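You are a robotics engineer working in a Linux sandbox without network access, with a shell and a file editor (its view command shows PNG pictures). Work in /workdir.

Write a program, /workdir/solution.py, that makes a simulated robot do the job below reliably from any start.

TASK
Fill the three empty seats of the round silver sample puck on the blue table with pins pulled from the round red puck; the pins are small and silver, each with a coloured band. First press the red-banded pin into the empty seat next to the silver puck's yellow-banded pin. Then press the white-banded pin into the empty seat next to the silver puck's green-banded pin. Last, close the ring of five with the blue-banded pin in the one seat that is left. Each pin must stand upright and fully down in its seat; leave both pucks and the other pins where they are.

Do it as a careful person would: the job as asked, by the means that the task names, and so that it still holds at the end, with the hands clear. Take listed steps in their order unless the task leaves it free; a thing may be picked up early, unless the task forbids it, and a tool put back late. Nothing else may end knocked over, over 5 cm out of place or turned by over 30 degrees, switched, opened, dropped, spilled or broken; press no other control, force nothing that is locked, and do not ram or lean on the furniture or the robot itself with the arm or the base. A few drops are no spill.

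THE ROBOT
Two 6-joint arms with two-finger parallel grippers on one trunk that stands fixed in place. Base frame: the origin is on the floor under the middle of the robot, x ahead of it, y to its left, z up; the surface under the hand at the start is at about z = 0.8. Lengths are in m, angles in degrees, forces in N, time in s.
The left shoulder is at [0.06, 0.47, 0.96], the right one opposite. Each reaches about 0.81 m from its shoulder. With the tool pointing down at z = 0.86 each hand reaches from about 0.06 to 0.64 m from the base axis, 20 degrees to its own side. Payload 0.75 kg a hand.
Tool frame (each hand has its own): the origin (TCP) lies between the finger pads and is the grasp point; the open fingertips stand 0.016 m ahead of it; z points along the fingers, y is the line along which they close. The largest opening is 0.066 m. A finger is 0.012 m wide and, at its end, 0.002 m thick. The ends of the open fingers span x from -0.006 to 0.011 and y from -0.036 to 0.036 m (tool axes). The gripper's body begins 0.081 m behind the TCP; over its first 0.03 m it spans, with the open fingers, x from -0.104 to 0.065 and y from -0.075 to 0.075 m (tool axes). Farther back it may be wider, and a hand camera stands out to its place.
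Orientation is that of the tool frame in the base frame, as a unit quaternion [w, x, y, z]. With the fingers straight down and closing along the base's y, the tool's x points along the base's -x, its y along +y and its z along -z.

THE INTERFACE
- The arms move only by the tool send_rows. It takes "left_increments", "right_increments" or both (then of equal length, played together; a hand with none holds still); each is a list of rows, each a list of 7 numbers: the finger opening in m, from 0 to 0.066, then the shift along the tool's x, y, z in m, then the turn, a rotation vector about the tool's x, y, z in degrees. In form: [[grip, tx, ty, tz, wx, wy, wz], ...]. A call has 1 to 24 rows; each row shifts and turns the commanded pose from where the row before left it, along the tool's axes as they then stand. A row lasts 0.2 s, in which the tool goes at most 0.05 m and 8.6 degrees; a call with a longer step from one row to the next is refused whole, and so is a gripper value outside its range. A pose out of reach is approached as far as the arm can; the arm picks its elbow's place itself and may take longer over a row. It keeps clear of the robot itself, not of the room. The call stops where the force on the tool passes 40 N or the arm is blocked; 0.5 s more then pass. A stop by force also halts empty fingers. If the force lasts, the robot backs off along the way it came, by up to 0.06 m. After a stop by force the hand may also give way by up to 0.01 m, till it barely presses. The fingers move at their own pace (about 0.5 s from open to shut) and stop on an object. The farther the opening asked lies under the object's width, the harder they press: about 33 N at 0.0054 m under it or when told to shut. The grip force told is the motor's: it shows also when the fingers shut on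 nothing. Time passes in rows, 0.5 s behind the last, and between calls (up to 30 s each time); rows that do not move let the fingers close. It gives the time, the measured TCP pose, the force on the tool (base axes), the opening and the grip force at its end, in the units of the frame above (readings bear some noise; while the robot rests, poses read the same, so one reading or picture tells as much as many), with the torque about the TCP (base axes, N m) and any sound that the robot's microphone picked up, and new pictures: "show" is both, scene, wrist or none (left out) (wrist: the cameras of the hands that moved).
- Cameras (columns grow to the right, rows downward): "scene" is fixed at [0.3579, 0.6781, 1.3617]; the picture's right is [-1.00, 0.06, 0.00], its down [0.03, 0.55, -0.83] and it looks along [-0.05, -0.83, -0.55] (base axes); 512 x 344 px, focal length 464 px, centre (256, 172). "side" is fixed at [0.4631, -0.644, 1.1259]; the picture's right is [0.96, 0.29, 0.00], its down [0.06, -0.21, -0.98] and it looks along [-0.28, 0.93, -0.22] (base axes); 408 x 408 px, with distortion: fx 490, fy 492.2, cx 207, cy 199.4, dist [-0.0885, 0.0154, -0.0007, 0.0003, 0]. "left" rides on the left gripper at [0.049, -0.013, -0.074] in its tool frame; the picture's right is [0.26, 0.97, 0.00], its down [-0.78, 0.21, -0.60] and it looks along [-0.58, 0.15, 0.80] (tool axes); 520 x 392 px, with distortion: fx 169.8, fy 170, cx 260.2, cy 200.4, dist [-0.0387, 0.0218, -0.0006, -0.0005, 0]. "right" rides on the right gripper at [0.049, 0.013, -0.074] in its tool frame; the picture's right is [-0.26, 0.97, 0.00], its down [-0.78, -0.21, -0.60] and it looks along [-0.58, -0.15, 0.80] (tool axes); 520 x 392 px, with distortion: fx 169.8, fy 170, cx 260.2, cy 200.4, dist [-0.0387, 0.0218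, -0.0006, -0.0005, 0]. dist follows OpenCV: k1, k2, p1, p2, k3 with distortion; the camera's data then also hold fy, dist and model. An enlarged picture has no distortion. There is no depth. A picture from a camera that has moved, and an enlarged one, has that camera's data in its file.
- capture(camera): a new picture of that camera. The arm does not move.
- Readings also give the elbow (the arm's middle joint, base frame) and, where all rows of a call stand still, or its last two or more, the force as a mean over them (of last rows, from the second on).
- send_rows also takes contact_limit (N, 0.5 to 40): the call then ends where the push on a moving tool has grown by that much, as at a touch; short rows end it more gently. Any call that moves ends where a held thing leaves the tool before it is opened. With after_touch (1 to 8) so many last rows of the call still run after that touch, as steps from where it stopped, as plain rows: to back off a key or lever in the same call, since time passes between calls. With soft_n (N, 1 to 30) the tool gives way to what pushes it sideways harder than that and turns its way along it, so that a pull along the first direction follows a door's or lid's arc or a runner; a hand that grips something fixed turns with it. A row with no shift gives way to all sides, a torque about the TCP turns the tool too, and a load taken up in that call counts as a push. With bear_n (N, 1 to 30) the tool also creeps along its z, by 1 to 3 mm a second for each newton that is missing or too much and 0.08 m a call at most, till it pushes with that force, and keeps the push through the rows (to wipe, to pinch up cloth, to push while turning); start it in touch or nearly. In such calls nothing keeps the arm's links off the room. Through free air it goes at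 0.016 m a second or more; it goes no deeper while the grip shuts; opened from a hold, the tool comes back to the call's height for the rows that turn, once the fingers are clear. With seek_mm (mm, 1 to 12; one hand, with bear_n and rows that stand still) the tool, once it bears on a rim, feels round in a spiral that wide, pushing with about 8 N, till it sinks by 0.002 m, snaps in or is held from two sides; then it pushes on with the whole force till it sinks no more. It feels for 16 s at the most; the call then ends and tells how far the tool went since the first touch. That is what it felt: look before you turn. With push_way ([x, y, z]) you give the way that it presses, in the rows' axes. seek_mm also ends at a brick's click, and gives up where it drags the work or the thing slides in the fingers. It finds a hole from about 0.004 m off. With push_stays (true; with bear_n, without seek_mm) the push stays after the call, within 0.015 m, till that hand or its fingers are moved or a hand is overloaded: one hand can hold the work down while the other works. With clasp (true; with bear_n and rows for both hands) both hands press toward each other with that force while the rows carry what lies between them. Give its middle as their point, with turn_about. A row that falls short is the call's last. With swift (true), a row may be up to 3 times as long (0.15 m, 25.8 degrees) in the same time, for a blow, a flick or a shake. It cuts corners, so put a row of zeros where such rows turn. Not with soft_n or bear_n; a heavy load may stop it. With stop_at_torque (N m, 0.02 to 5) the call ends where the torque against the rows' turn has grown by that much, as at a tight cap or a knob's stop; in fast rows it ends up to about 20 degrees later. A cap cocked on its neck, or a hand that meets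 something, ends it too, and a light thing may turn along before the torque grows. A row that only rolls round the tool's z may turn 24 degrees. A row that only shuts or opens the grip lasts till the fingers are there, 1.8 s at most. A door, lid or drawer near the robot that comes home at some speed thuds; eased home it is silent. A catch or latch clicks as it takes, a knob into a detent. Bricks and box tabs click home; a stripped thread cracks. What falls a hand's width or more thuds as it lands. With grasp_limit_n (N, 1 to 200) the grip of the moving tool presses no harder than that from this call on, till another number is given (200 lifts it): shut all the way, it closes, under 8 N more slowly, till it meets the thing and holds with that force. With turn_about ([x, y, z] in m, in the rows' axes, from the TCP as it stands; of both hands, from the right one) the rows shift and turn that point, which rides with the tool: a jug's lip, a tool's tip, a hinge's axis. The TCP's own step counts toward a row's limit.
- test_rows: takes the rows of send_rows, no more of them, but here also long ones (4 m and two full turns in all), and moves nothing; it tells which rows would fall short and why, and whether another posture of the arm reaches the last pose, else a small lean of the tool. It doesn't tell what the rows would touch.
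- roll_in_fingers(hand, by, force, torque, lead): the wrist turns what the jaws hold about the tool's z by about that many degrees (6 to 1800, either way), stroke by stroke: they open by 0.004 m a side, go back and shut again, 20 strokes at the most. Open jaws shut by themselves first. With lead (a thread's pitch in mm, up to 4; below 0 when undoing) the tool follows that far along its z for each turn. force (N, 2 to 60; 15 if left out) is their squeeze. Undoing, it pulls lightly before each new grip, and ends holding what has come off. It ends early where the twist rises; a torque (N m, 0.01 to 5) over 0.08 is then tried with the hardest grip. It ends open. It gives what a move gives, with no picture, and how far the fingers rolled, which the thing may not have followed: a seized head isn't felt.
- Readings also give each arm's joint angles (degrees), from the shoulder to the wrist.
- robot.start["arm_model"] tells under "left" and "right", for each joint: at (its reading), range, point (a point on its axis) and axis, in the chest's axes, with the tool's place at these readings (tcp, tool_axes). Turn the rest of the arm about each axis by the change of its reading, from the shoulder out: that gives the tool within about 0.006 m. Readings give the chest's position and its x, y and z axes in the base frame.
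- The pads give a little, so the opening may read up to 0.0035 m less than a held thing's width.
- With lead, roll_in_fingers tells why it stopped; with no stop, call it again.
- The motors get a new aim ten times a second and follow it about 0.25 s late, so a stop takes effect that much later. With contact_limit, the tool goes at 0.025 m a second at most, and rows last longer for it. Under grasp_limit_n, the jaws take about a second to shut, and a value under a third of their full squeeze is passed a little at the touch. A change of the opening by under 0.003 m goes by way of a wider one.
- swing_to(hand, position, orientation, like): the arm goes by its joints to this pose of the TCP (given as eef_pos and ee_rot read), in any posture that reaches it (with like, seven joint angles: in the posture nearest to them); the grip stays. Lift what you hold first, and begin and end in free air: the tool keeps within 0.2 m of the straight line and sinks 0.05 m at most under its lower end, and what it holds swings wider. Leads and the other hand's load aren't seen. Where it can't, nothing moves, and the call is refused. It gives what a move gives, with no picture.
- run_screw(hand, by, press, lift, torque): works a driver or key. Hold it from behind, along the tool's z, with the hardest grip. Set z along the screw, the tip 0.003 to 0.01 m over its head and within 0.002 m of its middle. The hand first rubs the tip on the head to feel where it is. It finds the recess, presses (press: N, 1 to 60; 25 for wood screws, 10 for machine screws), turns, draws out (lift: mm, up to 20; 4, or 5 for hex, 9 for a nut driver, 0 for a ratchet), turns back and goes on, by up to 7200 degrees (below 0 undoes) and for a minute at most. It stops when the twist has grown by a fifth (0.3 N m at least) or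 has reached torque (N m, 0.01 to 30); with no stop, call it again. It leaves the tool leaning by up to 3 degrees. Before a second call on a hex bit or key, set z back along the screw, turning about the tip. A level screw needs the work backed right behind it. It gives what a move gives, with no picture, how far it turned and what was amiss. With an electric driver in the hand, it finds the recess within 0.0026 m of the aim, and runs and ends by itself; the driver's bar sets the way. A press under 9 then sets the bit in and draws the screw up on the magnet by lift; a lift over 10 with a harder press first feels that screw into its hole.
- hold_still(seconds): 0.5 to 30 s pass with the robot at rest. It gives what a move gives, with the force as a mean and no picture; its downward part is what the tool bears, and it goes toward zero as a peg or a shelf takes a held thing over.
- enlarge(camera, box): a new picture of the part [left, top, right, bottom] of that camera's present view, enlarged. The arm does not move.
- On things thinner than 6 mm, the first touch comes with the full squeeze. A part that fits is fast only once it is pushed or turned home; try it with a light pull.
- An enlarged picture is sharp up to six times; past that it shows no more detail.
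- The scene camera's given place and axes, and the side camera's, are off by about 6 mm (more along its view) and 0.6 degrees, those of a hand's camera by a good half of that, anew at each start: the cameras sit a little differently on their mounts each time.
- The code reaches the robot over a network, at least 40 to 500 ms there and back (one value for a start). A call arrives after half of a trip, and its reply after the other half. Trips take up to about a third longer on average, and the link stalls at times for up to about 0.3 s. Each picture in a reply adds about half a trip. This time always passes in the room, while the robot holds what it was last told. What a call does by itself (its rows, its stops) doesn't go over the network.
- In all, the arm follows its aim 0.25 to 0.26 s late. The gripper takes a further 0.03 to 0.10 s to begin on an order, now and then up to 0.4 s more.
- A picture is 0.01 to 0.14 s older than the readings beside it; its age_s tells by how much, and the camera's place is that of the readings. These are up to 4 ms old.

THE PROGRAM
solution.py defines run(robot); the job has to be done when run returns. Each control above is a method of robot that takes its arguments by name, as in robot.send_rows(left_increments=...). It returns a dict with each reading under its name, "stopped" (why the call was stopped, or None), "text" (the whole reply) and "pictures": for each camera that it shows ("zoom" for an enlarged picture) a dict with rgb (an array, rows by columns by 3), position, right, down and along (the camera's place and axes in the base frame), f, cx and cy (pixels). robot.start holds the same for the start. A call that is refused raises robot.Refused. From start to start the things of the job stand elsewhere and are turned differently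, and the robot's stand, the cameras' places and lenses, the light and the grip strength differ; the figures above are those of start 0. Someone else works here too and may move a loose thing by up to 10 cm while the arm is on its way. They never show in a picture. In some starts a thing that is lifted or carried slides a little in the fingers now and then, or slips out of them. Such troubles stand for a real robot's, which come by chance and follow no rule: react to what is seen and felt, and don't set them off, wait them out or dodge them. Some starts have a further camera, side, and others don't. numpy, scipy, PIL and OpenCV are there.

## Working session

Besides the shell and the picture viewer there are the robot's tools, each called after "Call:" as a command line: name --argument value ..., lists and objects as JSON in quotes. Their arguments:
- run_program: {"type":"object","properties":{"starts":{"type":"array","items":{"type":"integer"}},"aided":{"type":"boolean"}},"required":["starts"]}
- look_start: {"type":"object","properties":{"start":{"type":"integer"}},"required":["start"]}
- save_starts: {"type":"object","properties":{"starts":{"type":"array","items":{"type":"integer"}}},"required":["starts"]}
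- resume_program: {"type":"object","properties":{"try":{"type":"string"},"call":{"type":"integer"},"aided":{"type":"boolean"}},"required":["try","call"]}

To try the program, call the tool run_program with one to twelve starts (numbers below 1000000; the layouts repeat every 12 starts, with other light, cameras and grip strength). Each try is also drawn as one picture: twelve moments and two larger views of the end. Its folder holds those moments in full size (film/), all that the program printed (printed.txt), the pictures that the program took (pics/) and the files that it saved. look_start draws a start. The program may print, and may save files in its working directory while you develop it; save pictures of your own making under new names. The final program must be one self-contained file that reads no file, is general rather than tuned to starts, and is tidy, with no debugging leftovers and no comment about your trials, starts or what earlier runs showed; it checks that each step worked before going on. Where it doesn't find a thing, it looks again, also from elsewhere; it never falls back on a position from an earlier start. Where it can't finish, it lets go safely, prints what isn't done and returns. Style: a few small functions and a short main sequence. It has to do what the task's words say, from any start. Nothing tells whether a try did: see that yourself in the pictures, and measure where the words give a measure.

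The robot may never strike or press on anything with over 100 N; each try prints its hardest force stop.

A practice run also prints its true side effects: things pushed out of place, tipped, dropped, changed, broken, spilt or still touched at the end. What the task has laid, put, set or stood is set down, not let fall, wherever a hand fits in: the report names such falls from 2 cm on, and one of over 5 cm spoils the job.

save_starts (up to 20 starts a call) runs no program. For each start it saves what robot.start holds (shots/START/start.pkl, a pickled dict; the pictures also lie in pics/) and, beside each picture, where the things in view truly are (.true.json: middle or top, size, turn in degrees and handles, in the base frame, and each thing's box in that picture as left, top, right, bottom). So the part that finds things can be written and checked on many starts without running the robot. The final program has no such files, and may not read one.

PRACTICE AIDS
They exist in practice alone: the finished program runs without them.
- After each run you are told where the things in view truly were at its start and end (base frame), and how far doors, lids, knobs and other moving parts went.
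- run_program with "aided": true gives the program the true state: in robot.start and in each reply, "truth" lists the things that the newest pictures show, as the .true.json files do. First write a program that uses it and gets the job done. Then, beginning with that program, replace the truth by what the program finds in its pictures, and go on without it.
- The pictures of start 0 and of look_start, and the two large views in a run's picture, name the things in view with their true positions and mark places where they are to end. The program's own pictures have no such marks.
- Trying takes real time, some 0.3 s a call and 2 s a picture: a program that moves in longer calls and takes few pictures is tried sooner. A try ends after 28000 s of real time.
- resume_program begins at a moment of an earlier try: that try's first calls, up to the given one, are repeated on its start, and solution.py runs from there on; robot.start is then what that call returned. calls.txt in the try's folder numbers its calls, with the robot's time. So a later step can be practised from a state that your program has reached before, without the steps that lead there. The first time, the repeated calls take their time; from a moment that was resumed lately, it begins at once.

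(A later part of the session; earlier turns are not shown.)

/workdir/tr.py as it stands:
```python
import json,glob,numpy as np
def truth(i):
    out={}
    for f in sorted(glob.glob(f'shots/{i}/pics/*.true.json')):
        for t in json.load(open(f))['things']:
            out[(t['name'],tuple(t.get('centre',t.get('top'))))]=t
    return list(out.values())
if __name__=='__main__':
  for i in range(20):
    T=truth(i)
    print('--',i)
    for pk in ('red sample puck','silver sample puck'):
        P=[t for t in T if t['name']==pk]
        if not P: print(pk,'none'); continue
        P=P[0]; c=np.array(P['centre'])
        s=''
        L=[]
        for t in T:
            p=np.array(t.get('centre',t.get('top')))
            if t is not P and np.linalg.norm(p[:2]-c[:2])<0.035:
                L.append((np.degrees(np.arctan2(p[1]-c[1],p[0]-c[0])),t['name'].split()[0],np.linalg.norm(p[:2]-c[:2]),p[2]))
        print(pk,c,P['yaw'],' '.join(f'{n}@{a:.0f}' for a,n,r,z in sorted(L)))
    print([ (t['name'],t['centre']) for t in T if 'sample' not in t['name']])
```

```bash
cd /workdir; ls; ls dev runs; cat dev/vis.py
```

```text
dev
pics
runs
shots
solution.py
start0
tr.py
dev:
an1.py
an2.py
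an3.py
an4.py
arm.py
d1.npy
e1.py
e2.py
e3.py
e4.py
e5.py
e6.py
e7.py
e8.py
fits.pkl
hook.py
lib0.py
mont.py
plot.py
t1.py
t2.py
t3.py
vis.py

runs:
002_start0
003_start0
004_start0
005_start8
006_start1
007_start1
008_start1
009_start1
import cv2
import numpy as np
from scipy.spatial.transform import Rotation as Rot

MM = 1e-3
UP = np.array([0.0, 0.0, 1.0])
SEATS = np.array([[21 * np.cos(a), 21 * np.sin(a), 0] for a in np.radians(72 * np.arange(5))]) * MM
PUCK_EDGES = [(32.6, 0.0), (33.5, -0.88), (33.5, -6.6), (33.5, -15.4), (3.6, 0.15)]
RING_EDGES = [(9.27, 2.75), (7.28, 2.88), (9.35, 0.0), (7.25, 0.0)]
PIN_EDGES = [(5.3, 6.5), (5.3, 4.3), (5.1, 7.3), (6.0, 1.8), (6.0, 0.0)]


def unit(v):
    return v / np.linalg.norm(v, axis=-1, keepdims=True)


def frame(rotation, position):
    out = np.eye(4)
    out[:3, :3], out[:3, 3] = rotation, position
    return out


def carry(pose, points):
    return points @ pose[:3, :3].T + pose[:3, 3]


def nudged(pose, step):
    return frame(Rot.from_rotvec(step[3:]).as_matrix() @ pose[:3, :3], pose[:3, 3] + step[:3])


def sharp_slopes(rgb):
    """Colour gradients with the soft ones, those of shadows, taken out."""
    tone = 16 * np.sqrt(rgb + 10)
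    fine, broad = ([cv2.Sobel(cv2.GaussianBlur(tone, (0, 0), blur), cv2.CV_32F, *d, scale=1 / 8)
                    for d in ((1, 0), (0, 1))] for blur in (0.8, 2.6))
    size = [np.sqrt((gx ** 2 + gy ** 2).sum(-1, keepdims=True)) for gx, gy in (fine, broad)]
    keep = np.clip(1 - 1.15 * size[1] / (size[0] + 1e-3), 0, 1)
    return fine[0] * keep, fine[1] * keep


class View:
    def __init__(self, picture):
        self.rgb = picture["rgb"].astype(np.float32)
        self.eye = np.array(picture["position"], float)
        axes = np.array([picture[k] for k in ("right", "down", "along")], float)
        self.axes = Rot.from_matrix(axes).as_matrix()
        self.f = np.array([picture["f"], picture.get("fy", picture["f"])])
        self.centre = np.array([picture["cx"], picture["cy"]])
        self.dist = np.array(picture.get("dist", np.zeros(5)), float)
        self.size = np.array(self.rgb.shape[1::-1])
        self.gx, self.gy = sharp_slopes(self.rgb)
        self.floor = 1.0 + 4 * np.percentile((self.gx ** 2 + self.gy ** 2).mean(-1), 60)

    def project(self, points):
        c = (points - self.eye) @ self.axes.T
        xy = c[..., :2] / np.maximum(c[..., 2:], 1e-3)
        r2 = np.minimum((xy ** 2).sum(-1, keepdims=True), 4)
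        return xy * (1 + self.dist[0] * r2 + self.dist[1] * r2 ** 2) * self.f + self.centre

    def inside(self, uv, margin=2):
        return ((uv >= margin) & (uv < self.size - 1 - margin)).all(-1)


def sample(image, uv):
    uv = np.asarray(uv, np.float32)
    grid = uv.reshape(-1, uv.shape[-2], 2)
    out = cv2.remap(image, grid, None, cv2.INTER_LINEAR, borderMode=cv2.BORDER_CONSTANT)
    return out.reshape(uv.shape[:-1] + image.shape[2:])


def circles(edges, centre=(0, 0, 0), spacing=1.0, ids=0):
    out = []
    for k, (radius, height) in enumerate(edges):
        a = np.linspace(0, 2 * np.pi, int(2 * np.pi * radius / spacing), endpoint=False)
        cos, sin = np.cos(a), np.sin(a)
        points = np.c_[radius * cos, radius * sin, 0 * a + height] * MM + centre
        out.append(np.c_[points, -sin, cos, 0 * a, 0 * a + k + ids])
    return np.vstack(out)


def puck_height(xy, filled):
    height = np.where(np.linalg.norm(xy, axis=-1) < 32.6 * MM, -0.1 * MM, -1.0)
    for seat, pin in zip(SEATS, filled):
        r = np.linalg.norm(xy - seat[:2], axis=-1) / MM
        height = np.where((r > 7.4) & (r < 9.1), 2.8 * MM, height)
        if pin:
            height = np.where(r < 6, np.interp(r, [2, 4.9, 5, 5.8, 6], [9.2, 7.3, 1.7, 1.7, 0]) * MM, height)
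    return height


def in_sight(points, eye, filled):
    way = unit(eye - points)
    path = points[:, None] + way[:, None] * (np.r_[0.6:12:0.6, 12:60:1.2] * MM)[:, None]
    return (path[..., 2] > puck_height(path[..., :2], filled)).all(1)


def puck_edges(view, pose, filled):
    eye = carry(np.linalg.inv(pose), view.eye)
    body = circles(PUCK_EDGES, spacing=1.4)
    body = body[(body[:, 2] > -0.5 * MM) | (((eye - body[:, :3]) * body[:, :3])[:, :2].sum(1) > 0)]
    edges = np.vstack([body] + [circles(RING_EDGES, seat, ids=10) for seat in SEATS])
    return edges[in_sight(edges[:, :3], eye, filled)]


def outline(view, pose, edges):
    points = carry(pose, edges[:, :3])
    uv = view.project(points)
    along = unit(view.project(points + 1e-4 * edges[:, 3:6] @ pose[:3, :3].T) - uv)
    return points, uv, np.c_[-along[:, 1], along[:, 0]]


def edge_field(view):
    g = view.gx + 1j * view.gy
    power = (np.abs(g) ** 2).mean(-1)
    field = (g ** 2).mean(-1) / (power + view.floor)
    return np.dstack([field.real, field.imag]).astype(np.float32)


def jacobian(view, pose, points, uv):
    steps = np.eye(6) * 1e-5
    arm = points - pose[:3, 3]
    return np.stack([view.project(points + s[:3] + np.cross(s[3:], arm)) - uv for s in steps], -1) / 1e-5


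def refine(view, pose, edges, spread, widths=(5, 4, 3, 2.5, 2, 2, 1.5, 1.5, 1.5), anchor=None, debug=None):
    anchor = pose if anchor is None else anchor
    for width in widths:
        points, uv, normal = outline(view, pose, edges)
        offsets = np.linspace(-2.5 * width, 2.5 * width, 25)
        probe = uv[:, None] + normal[:, None] * offsets[:, None]
        slope = sample(view.gx, probe) * normal[:, :1, None] + sample(view.gy, probe) * normal[:, 1:, None]
        power = (slope ** 2).mean(-1)
        weight = power * np.exp(-0.5 * (offsets / width) ** 2)
        shift = weight @ offsets / (weight.sum(1) + 1e-6)
        trust = weight.max(1) / (power.max(1) + view.floor) * view.inside(uv, 2 * width)
        trust /= 1 + (shift / width) ** 2
        rows = (jacobian(view, pose, points, uv) * normal[:, :, None]).sum(1)
        off = np.r_[anchor[:3, 3] - pose[:3, 3], Rot.from_matrix(anchor[:3, :3] @ pose[:3, :3].T).as_rotvec()]
        stiff = np.linalg.inv(spread @ spread.T) * (3 * width) ** 2
        step = np.linalg.solve(rows.T * trust @ rows + stiff, 1.6 * rows.T @ (trust * shift) + stiff @ off)
        pose = nudged(pose, step)
    if debug is not None: debug.update(shift=shift, trust=trust, uv=uv, normal=normal, rows=rows)
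    return pose, trust.sum() / max(view.inside(uv).sum(), 0.5 * len(uv), 1)


def draw(view, pose, edges, scale=2, col=(0, 255, 0), im=None):
    if im is None: im = cv2.resize(view.rgb.astype(np.uint8), None, fx=scale, fy=scale, interpolation=cv2.INTER_CUBIC)
    for u, v in outline(view, pose, edges)[1]:
        if abs(u) < 1e4 and abs(v) < 1e4: cv2.circle(im, (int(((u + .5) * scale - .5) * 16), int(((v + .5) * scale - .5) * 16)), 16, col, -1, cv2.LINE_AA, 4)
    return im


def search(view, pose, edges, spread, count=6000, blurs=(1.6, 1.3, 1.0, 0.8, 0.6, 0.45, 0.3, 0.2)):
    rng = np.random.default_rng(0)
    edges = edges[rng.permutation(len(edges))[:350]]
    points, uv, normal = outline(view, pose, edges)
    double = np.c_[normal[:, 0] ** 2 - normal[:, 1] ** 2, 2 * normal[:, 0] * normal[:, 1]].astype(np.float32)
    rows = jacobian(view, pose, points, uv)
    pixel = np.linalg.norm(rows[:, :, :3], axis=2).mean() * MM
    field = edge_field(view)

    def score(steps, image):
        turns = Rot.from_rotvec(steps[:, 3:]).as_matrix()
        moved = (points - pose[:3, 3]) @ turns.transpose(0, 2, 1) + pose[:3, 3] + steps[:, None, :3]
        return (sample(image, view.project(moved)) * double).sum(-1).mean(-1)

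    flat = rows.reshape(-1, 6) @ spread
    gain, axes = np.linalg.eigh(flat.T @ flat / len(points))
    gain, axes = np.sqrt(np.maximum(gain, 1e-9)) / pixel, spread @ axes
    steps = rng.normal(size=(count, 6)) @ axes.T
    steps[0] = 0
    for blur in blurs:
        image = cv2.GaussianBlur(field, (0, 0), max(blur * pixel, 0.7))
        best = steps[np.argsort(-score(steps, image))[:count // 150]]
        steps = np.repeat(best, 40, 0)
        steps += (rng.normal(size=steps.shape) * np.minimum(0.5, 0.7 * blur / gain)) @ axes.T
        steps[::40] = best
    return nudged(pose, best[0])


def line(start, way, first, last, count):
    way = unit(np.array(way, float))
    points = (np.array(start) + np.linspace(first, last, count)[:, None] * way) * MM
    return np.c_[points, np.tile(way, (count, 1)), np.zeros(count)]


def finger_edges(gap):
    y = gap / MM / 2 - 0.19
    return np.vstack([edge for s in (1, -1) for edge in (
        line((4.885, s * (y + 2.1), 0), (0.195, s * 0.452, -1), 1, 16, 40),
        line((4.885, s * y, 0), (-1, 0, 0), 0.7, 9.1, 30),
        line((-4.885, s * y, 0), (-0.349, s * 0.096, -1), 1, 18, 40))])


def pin_edges(view, pose):
    eye = unit(carry(np.linalg.inv(pose), view.eye))
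    side = unit(np.cross(UP, eye))
    rims = circles(PIN_EDGES, spacing=0.4, ids=20)
    facing = (rims[:, :2] * eye[:2]).sum(1) > 0
    rims = rims[facing | (rims[:, 6] == 22)]
    needle = [line(s * 0.42 * side, UP, 11, 19, 20) for s in (1, -1)]
    return np.vstack([rims] + needle)
```

```bash
cd /workdir; cat dev/arm.py; cat dev/e8.py; cat dev/hook.py
```

```text
MOVING = [0, 1, 3, 4, 5, 6]
FINE = [1, 3, 4, 5]


def between(a, b):
    """The shift and turn, in base axes, that lead from pose a to pose b."""
    return np.r_[b[:3, 3] - a[:3, 3], Rot.from_matrix(b[:3, :3] @ a[:3, :3].T).as_rotvec()]


class Arm:
    def __init__(self, robot, hand):
        self.robot, self.hand = robot, hand
        start = robot.start
        model = start["arm_model"][hand]
        chest = frame(np.array(start["chest axes"]).T, start["chest position"])
        self.zero = np.radians(model["at"])[MOVING]
        self.pivots = carry(chest, np.array(model["point"])[MOVING])
        self.axes = unit(np.array(model["axis"])[MOVING] @ chest[:3, :3].T)
        self.tool = chest @ frame(Rot.from_matrix(np.array(model["tool_axes"]).T).as_matrix(), model["tcp"])
        self.read(start)
        self.aim, self.grip = self.pose, 0.066
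        camera = View(start["pictures"][hand])
        self.lens = start["pictures"][hand]
        self.mount = np.linalg.inv(self.pose) @ frame(camera.axes.T, camera.eye)
        self.sag = np.radians([0, -0.8, 0, 0, 0, 0])
        self.friction = np.radians([0.16, 1.2, 0.45, 0.15, 0.28, 0.15])

    def forward(self, q):
        link, columns = np.eye(4), []
        for axis, pivot, angle in zip(self.axes, self.pivots, q - self.zero):
            columns.append((link[:3, :3] @ axis, carry(link, pivot)))
            turn = Rot.from_rotvec(axis * angle).as_matrix()
            link = link @ frame(turn, pivot - turn @ pivot)
        pose = link @ self.tool
        return pose, np.array([np.r_[np.cross(a, pose[:3, 3] - p), a] for a, p in columns]).T

    def inverse(self, goal, q):
        for _ in range(50):
            pose, jac = self.forward(q)
            step = np.linalg.solve(jac.T @ jac + 1e-6 * np.eye(6), jac.T @ between(pose, goal))
            q = q + step * min(1, 0.2 / (np.abs(step).max() + 1e-12))
            if np.abs(step).max() < 1e-6:
                break
        return q

    def read(self, reply):
        w, x, y, z = reply[self.hand + "_ee_rot"]
        told = frame(Rot.from_quat([x, y, z, w]).as_matrix(), reply[self.hand + "_eef_pos"])
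        q = np.radians(reply[self.hand + "_joint angles"])[MOVING]
        pose, jac = self.forward(q)
        scale = np.array([6, 6, 6, 0.75, 0.75, 0.75])
        jac = jac * scale[:, None]
        self.q = q + np.linalg.solve(jac.T @ jac + np.eye(6), jac.T @ (scale * between(pose, told)))
        self.pose = self.forward(self.q)[0]
        self.gap = reply[self.hand + "_finger_gap"]
        self.reply = reply

    def send(self, poses, **options):
        rows = []
        for pose in poses:
            step = np.linalg.inv(self.aim) @ pose
            rows.append([self.grip, *step[:3, 3].tolist(), *Rot.from_matrix(step[:3, :3]).as_rotvec(True).tolist()])
            self.aim = pose
        for first in range(0, len(rows), 24):
            self.read(self.robot.send_rows(**{self.hand + "_increments": rows[first:first + 24]}, show="none", **options))
            if self.reply["stopped"]:
                self.aim = self.pose
                return False
        return True

    def follow(self, path, learn=0.5):
        """Go through these joint angles. Each joint is led by its friction, and left in the middle of it."""
        path = np.array(path)
        ways = np.diff(path, axis=0)
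        ways = np.sign(ways) * (np.abs(ways) * len(ways) > np.radians(0.02))
        aims = list(path + self.sag + np.vstack([ways[:1], ways]) * self.friction)
        done = self.send([self.forward(q)[0] for q in aims + aims[-1:] * 2 + [path[-1] + self.sag]])
        if done:
            self.sag = self.sag + learn * np.clip(path[-1] - self.q, -0.012, 0.012)
        self.dbg = (path[-1] - path[0], self.q - path[-1])
        return done

    def move(self, goal, pace=0.02):
        step = between(self.pose, goal)
        count = int(np.ceil(max(np.linalg.norm(step[:3]) / pace, np.linalg.norm(step[3:]) / 0.08, 1)))
        path = [self.q]
        for k in range(1, count + 1):
            path.append(self.inverse(nudged(self.pose, step * k / count), path[-1]))
        return self.follow(path)

    def nudge(self, point, shift, learn=0.5, pace=0.003):
        """Shift a point that rides with the hand, by the shoulder's pitch and the wrist alone."""
        count = int(np.ceil(np.linalg.norm(shift) / pace))
        point = carry(np.linalg.inv(self.pose), point)
        path = [self.q]
        for _ in range(count):
            pose, jac = self.forward(path[-1])
            lever = pose[:3, :3] @ point
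            rows = np.vstack([jac[:3] + np.cross(jac[3:].T, lever).T, np.cross(pose[:3, 1], UP) @ jac[3:]])
            step = np.zeros(6)
            step[FINE] = np.linalg.solve(rows[:, FINE], np.r_[shift / count, 0])
            path.append(path[-1] + step)
        return self.follow(path, learn)

    def set_grip(self, opening, rows=4):
        self.grip = opening
        self.send([self.aim] * rows)

    def camera(self):
        pose = self.pose @ self.mount
        right, down, along = pose[:3, :3].T
        return View({**self.lens, "position": pose[:3, 3], "right": right, "down": down, "along": along})


def enlarge(robot, name, camera, points, margin=1.1):
    uv = camera.project(points)
    low, high = uv.min(0), uv.max(0)
    size = camera.size * np.clip(((high - low) / camera.size).max() * margin, 1 / 6, 1)
    corner = np.clip((low + high - size) / 2, 0, camera.size - size)
    box = np.r_[np.ceil(corner), np.floor(corner + size)].astype(int).tolist()
    return View(robot.enlarge(camera=name, box=box)["pictures"]["zoom"])


def spread(shift, turn):
    return np.diag(np.r_[np.ones(3) * shift * MM, np.ones(3) * np.radians(turn)])


def attitude(azimuth, tilt):
    return Rot.from_euler("ZY", [azimuth, 180 - tilt], degrees=True).as_matrix()

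def mmdeg(s): return np.r_[s[:3]*1e3,np.degrees(s[3:])]
RIM=circles([(33.5,0),(30,5)],spacing=5)[:,:3]
cam=lambda v:frame(v.axes.T,v.eye)
def run(robot):
    T=robot.start['truth']; P={}
    for n in('red','silver'):
        t=thing(T,n+' sample puck'); P[n]=frame(Rot.from_euler('z',t['yaw'],degrees=True).as_matrix(),[*t['centre'][:2],0.822])
    h='left'; B=Arm(robot,'right'); B.move(frame(attitude(0,0),[0.27,-0.42,1.08]),0.03)
    A=Arm(robot,h); sh=A.pivots[1]; th=33
    filled={'red':[1]*5,'silver':[1,1,0,0,0]}; st={}
    def azim(n): d=P[n][:3,3]-sh; return np.degrees(np.arctan2(d[1],d[0])),unit(d*[1,1,0])
    def look(n,S=spread(1.5,0.7),**kw):
        puck=P[n]; kw=kw or dict(count=1200,blurs=(0.8,0.6,0.4,0.25))
        v=enlarge(robot,h,A.camera(),carry(puck,RIM),1.15)
        Q=search(v,puck,puck_edges(v,puck,filled[n]),S,**kw); Q,q=refine(v,Q,puck_edges(v,Q,filled[n]),S,anchor=puck,widths=(3,2.5,2,2,1.5,1.5,1.5,1.5))
        st['v']=v; st['d']=mmdeg(between(puck,Q)); st['q']=q; P[n]=Q; return v
    az,out=azim('red')
    A.grip=0.05
    A.move(frame(attitude(az,th),P['red'][:3,3]+[0,0,0.11]-0.03*out),0.025)
    A.move(frame(attitude(az,th),P['red'][:3,3]+[0,0,0.07]-0.02*out))
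    g0=A.pose@frame(np.eye(3),[0.0025,0,0.016]); E=finger_edges(A.gap)
    v=enlarge(robot,h,A.camera(),carry(g0,E[:,:3]),1.3)
    S=spread(3,0.3); g=search(v,g0,E,S); g,q=refine(v,g,E,S,anchor=g0)
    tip=np.linalg.inv(cam(v))@g; dbg('tip',q,g0[:3,:3].T@between(g0,g)[:3]*1e3)
    A.set_grip(0.016)
    look('red',spread(8,3.5),count=6000)
    corner=tip@frame(attitude(0,th).T,[4.9*MM,0,0])
    def seatframe(n,k):
        az,out=azim(n); z=P[n][:3,2]; y=unit(np.cross(z,out)); return frame(np.c_[np.cross(y,z),y,z],carry(P[n],SEATS[k]))
    def state(n,k,pt,tag=''):
        v=look(n); e=mmdeg(between(np.eye(4),np.linalg.inv(seatframe(n,k))@cam(v)@pt))
        dbg(tag,len(LOG)-1,'q%.2f'%st['q'],'at',e,'puck',st['d'][:3],'dq',np.degrees(A.dbg[0]),'miss',np.degrees(A.dbg[1]),'F',A.reply[h+'_force'],A.gap,A.reply[h+'_grasp_force']); return e
    def coarse(n,k,pt,z):
        A.move(seatframe(n,k)@frame(np.eye(3),[0,0,z*MM])@np.linalg.inv(cam(st['v'])@pt)@A.pose,0.006); return state(n,k,pt,'coarse')
    def fine(n,k,pt,e,z,learn=0.5):
        A.nudge((cam(st['v'])@pt)[:3,3],seatframe(n,k)[:3,:3]@(np.array([0,0,z])-e[:3])*MM,learn); return state(n,k,pt,f'fine {z}')
    def shot(pt): 
        enlarge(robot,h,A.camera(),(A.pose@A.mount@pt)[:3,3][None]); s=View(robot.start['pictures']['scene']); enlarge(robot,'scene',s,(A.pose@A.mount@pt)[:3,3][None])
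    k=4
    e=coarse('red',k,corner,28); e=coarse('red',k,corner,25)
    for z in (25,25,25,12,8,6,6,6,6): e=fine('red',k,corner,e,z)
    e=fine('red',k,corner,e,1,0); shot(corner)
    A.set_grip(0.0,5); e=state('red',k,corner,'shut'); shot(corner)
    pin=corner@np.linalg.inv(frame(Rot.from_rotvec(e[3:],degrees=True).as_matrix(),e[:3]*MM*[1,0,1]))
    filled['red'][k]=0
    e=state('red',k,pin,'pin'); e=fine('red',k,pin,e,8); shot(corner); e=fine('red',k,pin,e,28); shot(corner)
    az,out=azim('silver'); d=between(np.eye(4),P['red']@np.linalg.inv(frame(Rot.from_euler('z',-90,degrees=True).as_matrix(),[*thing(T,'red sample puck')['centre'][:2],0.822])))
    A.move(frame(attitude(az,th),P['silver'][:3,3]+[0,0,0.06]-0.02*out),0.015)
    look('silver',spread(8,3.5),count=6000); k=2
    e=coarse('silver',k,pin,25); e=coarse('silver',k,pin,22); shot(corner)
    for z in (22,22,10,6,6,6,6): e=fine('silver',k,pin,e,z)
    shot(corner)
    e=fine('silver',k,pin,e,-3,0); shot(corner)
    e=fine('silver',k,pin,e*[0,0,1,0,0,0],-8,0); shot(corner)
    A.set_grip(0.016,5); e=state('silver',k,pin,'open'); shot(corner)
    e=fine('silver',k,pin,e*[0,0,1,0,0,0],28); shot(corner)


import builtins, pickle, time
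np.set_printoptions(precision=2, suppress=True, linewidth=220)
_F = open('out.txt', 'w'); LOG = []
def dbg(*a): builtins.print(*a, file=_F, flush=True)
def thing(T, name, near=None):
    L = [t for t in T if t['name'] == name]
    if near is not None: L.sort(key=lambda t: np.linalg.norm(np.array(t.get('centre', t.get('top'))) - near))
    return L[0]
class Spy:
    def __init__(s, robot): s._r = robot; s.start = robot.start; s.Refused = robot.Refused; LOG.append(('start', {}, robot.start))
    def __getattr__(s, n):
        def f(**kw):
            r = getattr(s._r, n)(**kw); LOG.append((n, kw, r))
            if r.get('stopped') or 'sound' in r['text'] or 'heard' in r['text']: dbg('   !!', len(LOG) - 1, n, r.get('stopped'), [l for l in r['text'].split('\n') if not l.startswith(('left_', 'right_', 'chest', 'truth'))])
            return r
        return f
_run = run
def run(robot):
    try: _run(Spy(robot))
    finally: pickle.dump(LOG, open('log.pkl', 'wb'))
```

```bash
cd /workdir; cat runs/009_start1/out.txt; ls runs/009_start1 runs/009_start1/pics; cat dev/mont.py; cat dev/tr.py dev/plot.py 2>/dev/null
```

```text
tip 0.94780705263401 [ 0.86 -4.54  1.74]
coarse 8 q0.62 at [ 0.22 -2.15 29.96  0.06 -0.03 -0.25] puck [-0.25  1.6  -0.82] dq [ 0.77  4.04 -3.04  4.22 -1.77 -0.83] miss [ 0.12 -0.16 -0.02 -0.02  0.36 -0.06] F [-11.6, 14.1, -2.9] 0.0159 0.0
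coarse 10 q0.60 at [-0.27  0.96 24.9   0.12 -0.1   0.17] puck [ 0.4  -0.11  0.17] dq [-0.16  0.29  0.42  0.05 -0.67  0.03] miss [-0.06 -0.12  0.2  -0.18 -0.01  0.17] F [-2.6, 4.6, 0.1] 0.0159 0.2
fine 25 12 q0.62 at [ 2.21 -0.11 26.17  0.07 -0.88 -0.3 ] puck [-0.3   0.2  -0.15] dq [ 0.    0.01  0.    0.4  -0.1  -0.7 ] miss [-0.01 -0.02  0.06  0.03 -0.81 -0.02] F [10.6, -13.1, -0.3] 0.0159 0.1
fine 25 14 q0.61 at [-0.79 -0.49 24.38 -0.04  0.03 -0.36] puck [ 0.37  0.42 -0.08] dq [ 0.   -0.02  0.   -0.07  0.7   0.09] miss [ 0.    0.05 -0.02  0.15  0.16 -0.07] F [-6.9, 8.3, -2.1] 0.0159 0.0
fine 25 16 q0.61 at [ 1.04 -0.12 25.63 -0.08 -0.52 -0.09] puck [ 0.01 -0.4   0.15] dq [ 0.   -0.02  0.   -0.2  -0.23  0.37] miss [ 0.    0.   -0.01  0.1  -0.27 -0.08] F [-0.8, 1.0, -1.4] 0.0159 0.1
fine 12 18 q0.57 at [-0.13 -1.5  11.54 -0.14  0.15 -0.62] puck [ 0.51  0.84 -0.12] dq [ 0.    1.24  0.    0.37 -0.49 -0.62] miss [ 0.01 -0.01  0.13  0.16 -0.08 -0.16] F [-5.5, 8.0, -2.4] 0.0159 0.0
fine 8 20 q0.53 at [-0.17  0.34  7.66 -0.07  0.28  0.27] puck [ 0.4  -0.3   0.09] dq [ 0.    0.34  0.   -0.51 -0.27  0.91] miss [ 0.01  0.01  0.01 -0.29 -0.03  0.4 ] F [4.2, -5.6, 0.3] 0.0159 0.1
fine 6 22 q0.49 at [-0.92  0.68  4.56  0.04  0.63  0.23] puck [0.1  0.48 0.16] dq [ 0.    0.17  0.    0.2  -0.18 -0.35] miss [-0.    0.11 -0.09 -0.3   0.32  0.36] F [-2.9, 4.2, -1.9] 0.0159 0.0
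fine 6 24 q0.51 at [-0.17 -0.88  5.44 -0.17  0.43 -0.29] puck [-0.24 -0.11 -0.26] dq [ 0.   -0.09  0.    0.26 -0.22 -0.46] miss [-0.01  0.07 -0.01  0.39  0.05 -0.35] F [4.1, -5.6, 0.7] 0.0159 0.0
fine 6 26 q0.51 at [ 0.13  0.45  6.08 -0.12  0.33  0.34] puck [ 0.08 -0.16  0.03] dq [ 0.   -0.05  0.   -0.39 -0.01  0.68] miss [ 0.01 -0.01 -0.   -0.2  -0.02  0.21] F [-6.3, 7.5, -1.7] 0.0159 0.0
fine 6 28 q0.52 at [ 0.79  0.4   6.57 -0.12  0.13  0.36] puck [-0.15  0.12 -0.02] dq [ 0.    0.    0.    0.19  0.04 -0.34] miss [ 0.01  0.   -0.04 -0.15 -0.17  0.34] F [12.2, -15.2, 0.8] 0.0159 0.1
fine 1 30 q0.51 at [ 0.41 -1.    3.91 -0.24  0.28 -0.23] puck [0.16 0.08 0.14] dq [ 0.    0.49  0.    0.33 -0.12 -0.58] miss [-0.01 -0.28  0.03  0.24  0.02 -0.32] F [-10.4, 13.5, -1.7] 0.0159 0.0
shut 34 q0.49 at [-0.47  0.4   4.13 -0.19  0.52 -0.21] puck [-0.21 -0.64 -0.22] dq [ 0.    0.49  0.    0.33 -0.12 -0.58] miss [-0.01 -0.28  0.03  0.24  0.02 -0.32] F [-12.5, 14.4, -0.3] 0.0095 28.9
pin 37 q0.49 at [-0.    0.45  0.12 -0.01  0.01  0.  ] puck [-0.07  0.    0.07] dq [ 0.    0.49  0.    0.33 -0.12 -0.58] miss [-0.01 -0.28  0.03  0.24  0.02 -0.32] F [-12.5, 14.4, -0.3] 0.0095 28.9
fine 8 39 q0.51 at [ 0.51  0.08  3.39  0.01  0.03 -0.07] puck [-0.09  0.4   0.2 ] dq [ 0.   -0.76  0.   -0.07  0.55  0.11] miss [-0.01  0.53 -0.2  -0.03 -0.04 -0.08] F [14.1, -19.4, 0.4] 0.0095 29.1
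fine 28 43 q0.60 at [ 0.03  1.26 25.46  0.02 -0.27  0.54] puck [-1.52 -0.44 -0.09] dq [ 0.   -2.39  0.   -0.75  1.74  1.27] miss [-0.02  0.14  0.13  0.16  0.06 -0.36] F [11.6, -15.9, -0.6] 0.0095 29.3
coarse 49 q0.51 at [-1.29  0.16 25.79 -0.12 -0.31 -0.17] puck [0.97 0.33 1.21] dq [-2.1   0.39  1.66  7.16 -2.36 -6.09] miss [-0.15 -0.39  0.33  0.36  0.04 -0.5 ] F [-9.7, 9.1, -3.8] 0.0095 28.6
coarse 51 q0.52 at [ 1.05 -1.85 26.03 -0.24 -0.16 -0.15] puck [-0.24  0.07 -0.22] dq [ 0.13  0.74 -0.78 -0.47  0.31  0.55] miss [ 0.11 -0.19 -0.35  0.26  0.4  -0.08] F [-9.1, 5.4, -0.9] 0.0095 28.7
fine 22 55 q0.48 at [-0.96 -0.72 20.36 -0.4   0.69  0.68] puck [0.44 0.18 0.06] dq [ 0.    0.33  0.   -0.74  0.08  1.24] miss [-0.01  0.13 -0.08  0.14  0.3  -0.04] F [0.7, -1.5, -1.4] 0.0095 29.4
fine 22 57 q0.51 at [-0.04  0.44 21.17 -0.21  0.26  1.01] puck [-0.17 -0.35  0.02] dq [ 0.   -0.11  0.   -0.31 -0.22  0.59] miss [-0.    0.03  0.14 -0.09 -0.34 -0.08] F [1.2, -0.4, -3.0] 0.0095 28.8
fine 10 59 q0.46 at [ 1.42 -0.96 13.24 -0.37  0.22  0.6 ] puck [ 0.29  0.68 -0.13] dq [ 0.    1.11  0.    0.62 -0.72 -1.07] miss [ 0.01 -0.25  0.06  0.09 -0.22  0.28] F [6.0, -5.0, 0.7] 0.0095 29.2
fine 6 61 q0.42 at [-0.75 -0.8   6.57 -0.63  0.75  1.11] puck [0.19 0.29 0.03] dq [ 0.    0.64  0.   -0.24 -0.03  0.39] miss [ 0.01 -0.19  0.22  0.02 -0.06  0.3 ] F [-5.6, 3.7, -1.9] 0.0095 29.0
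fine 6 63 q0.42 at [-0.29 -0.01  6.12 -0.68  0.63  1.48] puck [ 0.08  0.08 -0.03] dq [ 0.    0.1   0.   -0.29 -0.3   0.54] miss [ 0.   -0.04 -0.   -0.19  0.2   0.05] F [-11.0, 7.8, -1.9] 0.0095 28.8
fine 6 65 q0.43 at [ 0.55  0.54  6.52 -0.52  0.35  1.46] puck [ 0.08 -0.08  0.02] dq [ 0.    0.03  0.    0.02 -0.11 -0.03] miss [-0.04  0.02 -0.04  0.16 -0.22 -0.06] F [6.2, -5.3, -0.4] 0.0095 28.4
fine 6 67 q0.42 at [-0.84  0.46  5.47 -0.32  0.75  1.03] puck [ 0.37 -0.03  0.15] dq [ 0.    0.02  0.    0.23  0.16 -0.42] miss [ 0.01 -0.   -0.   -0.29  0.26 -0.05] F [5.9, -3.9, -0.4] 0.0095 29.0
fine -3 71 q0.40 at [ 1.68 -0.23  0.26 -0.28  0.45  0.57] puck [-0.6   0.99 -0.17] dq [ 0.    0.9   0.    0.6  -0.88 -1.  ] miss [-0.01 -0.25 -0.07 -0.24  0.01  0.25] F [-8.5, 7.2, -0.6] 0.0095 29.4
fine -8 75 q0.41 at [ 1.88  0.05  0.13 -0.04 -0.23  0.18] puck [ 2.1  -2.11  0.11] dq [ 0.    0.83  0.    0.34 -0.61 -0.56] miss [-0.02 -0.54 -0.32 -0.06  0.01 -0.14] F [1.9, -2.0, 2.2] 0.0095 28.2
open 79 q0.43 at [ 2.13 -0.83 -0.05 -0.29 -0.3   0.2 ] puck [-0.14  0.17 -0.28] dq [ 0.    0.83  0.    0.34 -0.61 -0.56] miss [-0.02 -0.54 -0.32 -0.06  0.01 -0.14] F [2.8, -2.1, 1.5] 0.0163 0.0
fine 28 83 q0.55 at [ 1.01  1.17 21.85 -0.09 -0.42  1.29] puck [-0.92 -1.07  0.37] dq [ 0.   -2.79  0.   -1.13  1.85  1.85] miss [ 0.02  0.56 -0.11 -0.25  0.26  0.19] F [2.2, -0.8, -3.3] 0.0163 0.1
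runs/009_start1:
calls.txt
film
film.png
log.pkl
out.txt
pics
printed.txt
solution.py

runs/009_start1/pics:
000_left.json
000_left.png
000_right.json
000_right.png
000_scene.json
000_scene.png
000_side.json
000_side.png
005_zoom.json
005_zoom.png
007_zoom.json
007_zoom.png
010_zoom.json
010_zoom.png
012_zoom.json
012_zoom.png
014_zoom.json
014_zoom.png
017_zoom.json
017_zoom.png
019_zoom.json
019_zoom.png
021_zoom.json
021_zoom.png
024_zoom.json
024_zoom.png
026_zoom.json
026_zoom.png
028_zoom.json
028_zoom.png
031_zoom.json
031_zoom.png
033_zoom.json
033_zoom.png
035_zoom.json
035_zoom.png
036_zoom.json
036_zoom.png
037_zoom.json
037_zoom.png
040_zoom.json
040_zoom.png
041_zoom.json
041_zoom.png
042_zoom.json
042_zoom.png
043_zoom.json
043_zoom.png
045_zoom.json
045_zoom.png
046_zoom.json
046_zoom.png
047_zoom.json
047_zoom.png
050_zoom.json
050_zoom.png
051_zoom.json
051_zoom.png
052_zoom.json
052_zoom.png
054_zoom.json
054_zoom.png
057_zoom.json
057_zoom.png
059_zoom.json
059_zoom.png
060_zoom.json
060_zoom.png
061_zoom.json
061_zoom.png
063_zoom.json
063_zoom.png
066_zoom.json
066_zoom.png
068_zoom.json
068_zoom.png
071_zoom.json
071_zoom.png
073_zoom.json
073_zoom.png
075_zoom.json
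075_zoom.png
078_zoom.json
078_zoom.png
079_zoom.json
079_zoom.png
080_zoom.json
080_zoom.png
082_zoom.json
082_zoom.png
083_zoom.json
083_zoom.png
084_zoom.json
084_zoom.png
087_zoom.json
087_zoom.png
088_zoom.json
088_zoom.png
089_zoom.json
089_zoom.png
091_zoom.json
091_zoom.png
092_zoom.json
092_zoom.png
093_zoom.json
093_zoom.png
096_zoom.json
096_zoom.png
097_zoom.json
097_zoom.png
098_zoom.json
098_zoom.png
import sys
from PIL import Image, ImageDraw
def mont(files,out,cols=3,scale=1.0):
    ims=[Image.open(f).convert('RGB') if isinstance(f,str) else Image.fromarray(f) for f in files]
    ims=[i.resize((int(i.width*scale),int(i.height*scale)),Image.LANCZOS) for i in ims]
    w=max(i.width for i in ims);h=max(i.height for i in ims)
    W=Image.new('RGB',(w*min(cols,len(ims)),h*((len(ims)+cols-1)//cols)))
    for k,im in enumerate(ims):
        if isinstance(files[k],str): ImageDraw.Draw(im).text((3,3),files[k].split('/')[-1],fill=(255,255,0))
        W.paste(im,(w*(k%cols),h*(k//cols)))
    W.save(out)
if __name__=='__main__':
    mont(sys.argv[4:],sys.argv[1],int(sys.argv[2]),float(sys.argv[3]))
import numpy as np, cv2
COL=[(200,0,0),(0,0,220),(0,150,0),(180,0,180),(0,150,150),(120,120,0)]
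def panel(series,title='',w=520,h=260,line=True):
    im=np.full((h,w,3),255,np.uint8)
    S=[(np.arange(len(s)),np.asarray(s)) if not isinstance(s,tuple) else s for s in series]
    X=np.concatenate([s[0] for s in S]);Y=np.concatenate([s[1] for s in S])
    x0,x1,y0,y1=X.min(),X.max()+1e-9,Y.min(),Y.max()+1e-9
    f=lambda x,y:(int(55+(x-x0)/(x1-x0)*(w-65)),int(h-20-(y-y0)/(y1-y0)*(h-40)))
    for y in np.linspace(y0,y1,5):
        cv2.line(im,f(x0,y),f(x1,y),(220,220,220)); cv2.putText(im,f'{y:.2f}',(0,f(x0,y)[1]),0,0.4,(0,0,0))
    for x in np.linspace(x0,x1,5): cv2.putText(im,f'{x:.2f}',(f(x,y0)[0]-30,h-4),0,0.4,(0,0,0))
    for k,(x,y) in enumerate(S):
        P=[f(a,b) for a,b in zip(x,y)]
        if line: cv2.polylines(im,[np.array(P)],False,COL[k%6],1,cv2.LINE_AA)
        for p in P: cv2.circle(im,p,2,COL[k%6],-1)
    cv2.putText(im,title,(60,12),0,0.5,(0,0,0)); return im
def grid(P,cols,out):
    while len(P)%cols: P.append(np.full_like(P[0],255))
    cv2.imwrite(out,np.vstack([np.hstack(P[i:i+cols]) for i in range(0,len(P),cols)])[:,:,::-1])
```

```bash
cd /workdir; P=runs/009_start1/pics; python3 dev/mont.py /tmp/m.png 4 0.75 $P/033_zoom.png $P/035_zoom.png $P/036_zoom.png $P/040_zoom.png $P/046_zoom.png $P/047_zoom.png $P/051_zoom.png $P/052_zoom.png $P/060_zoom.png $P/075_zoom.png $P/078_zoom.png $P/079_zoom.png $P/082_zoom.png $P/083_zoom.png $P/087_zoom.png $P/088_zoom.png;  python3 dev/mont.py /tmp/m2.png 3 1.0 $P/091_zoom.png $P/092_zoom.png $P/093_zoom.png $P/096_zoom.png $P/097_zoom.png $P/098_zoom.png
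```

```text
(no output)
```

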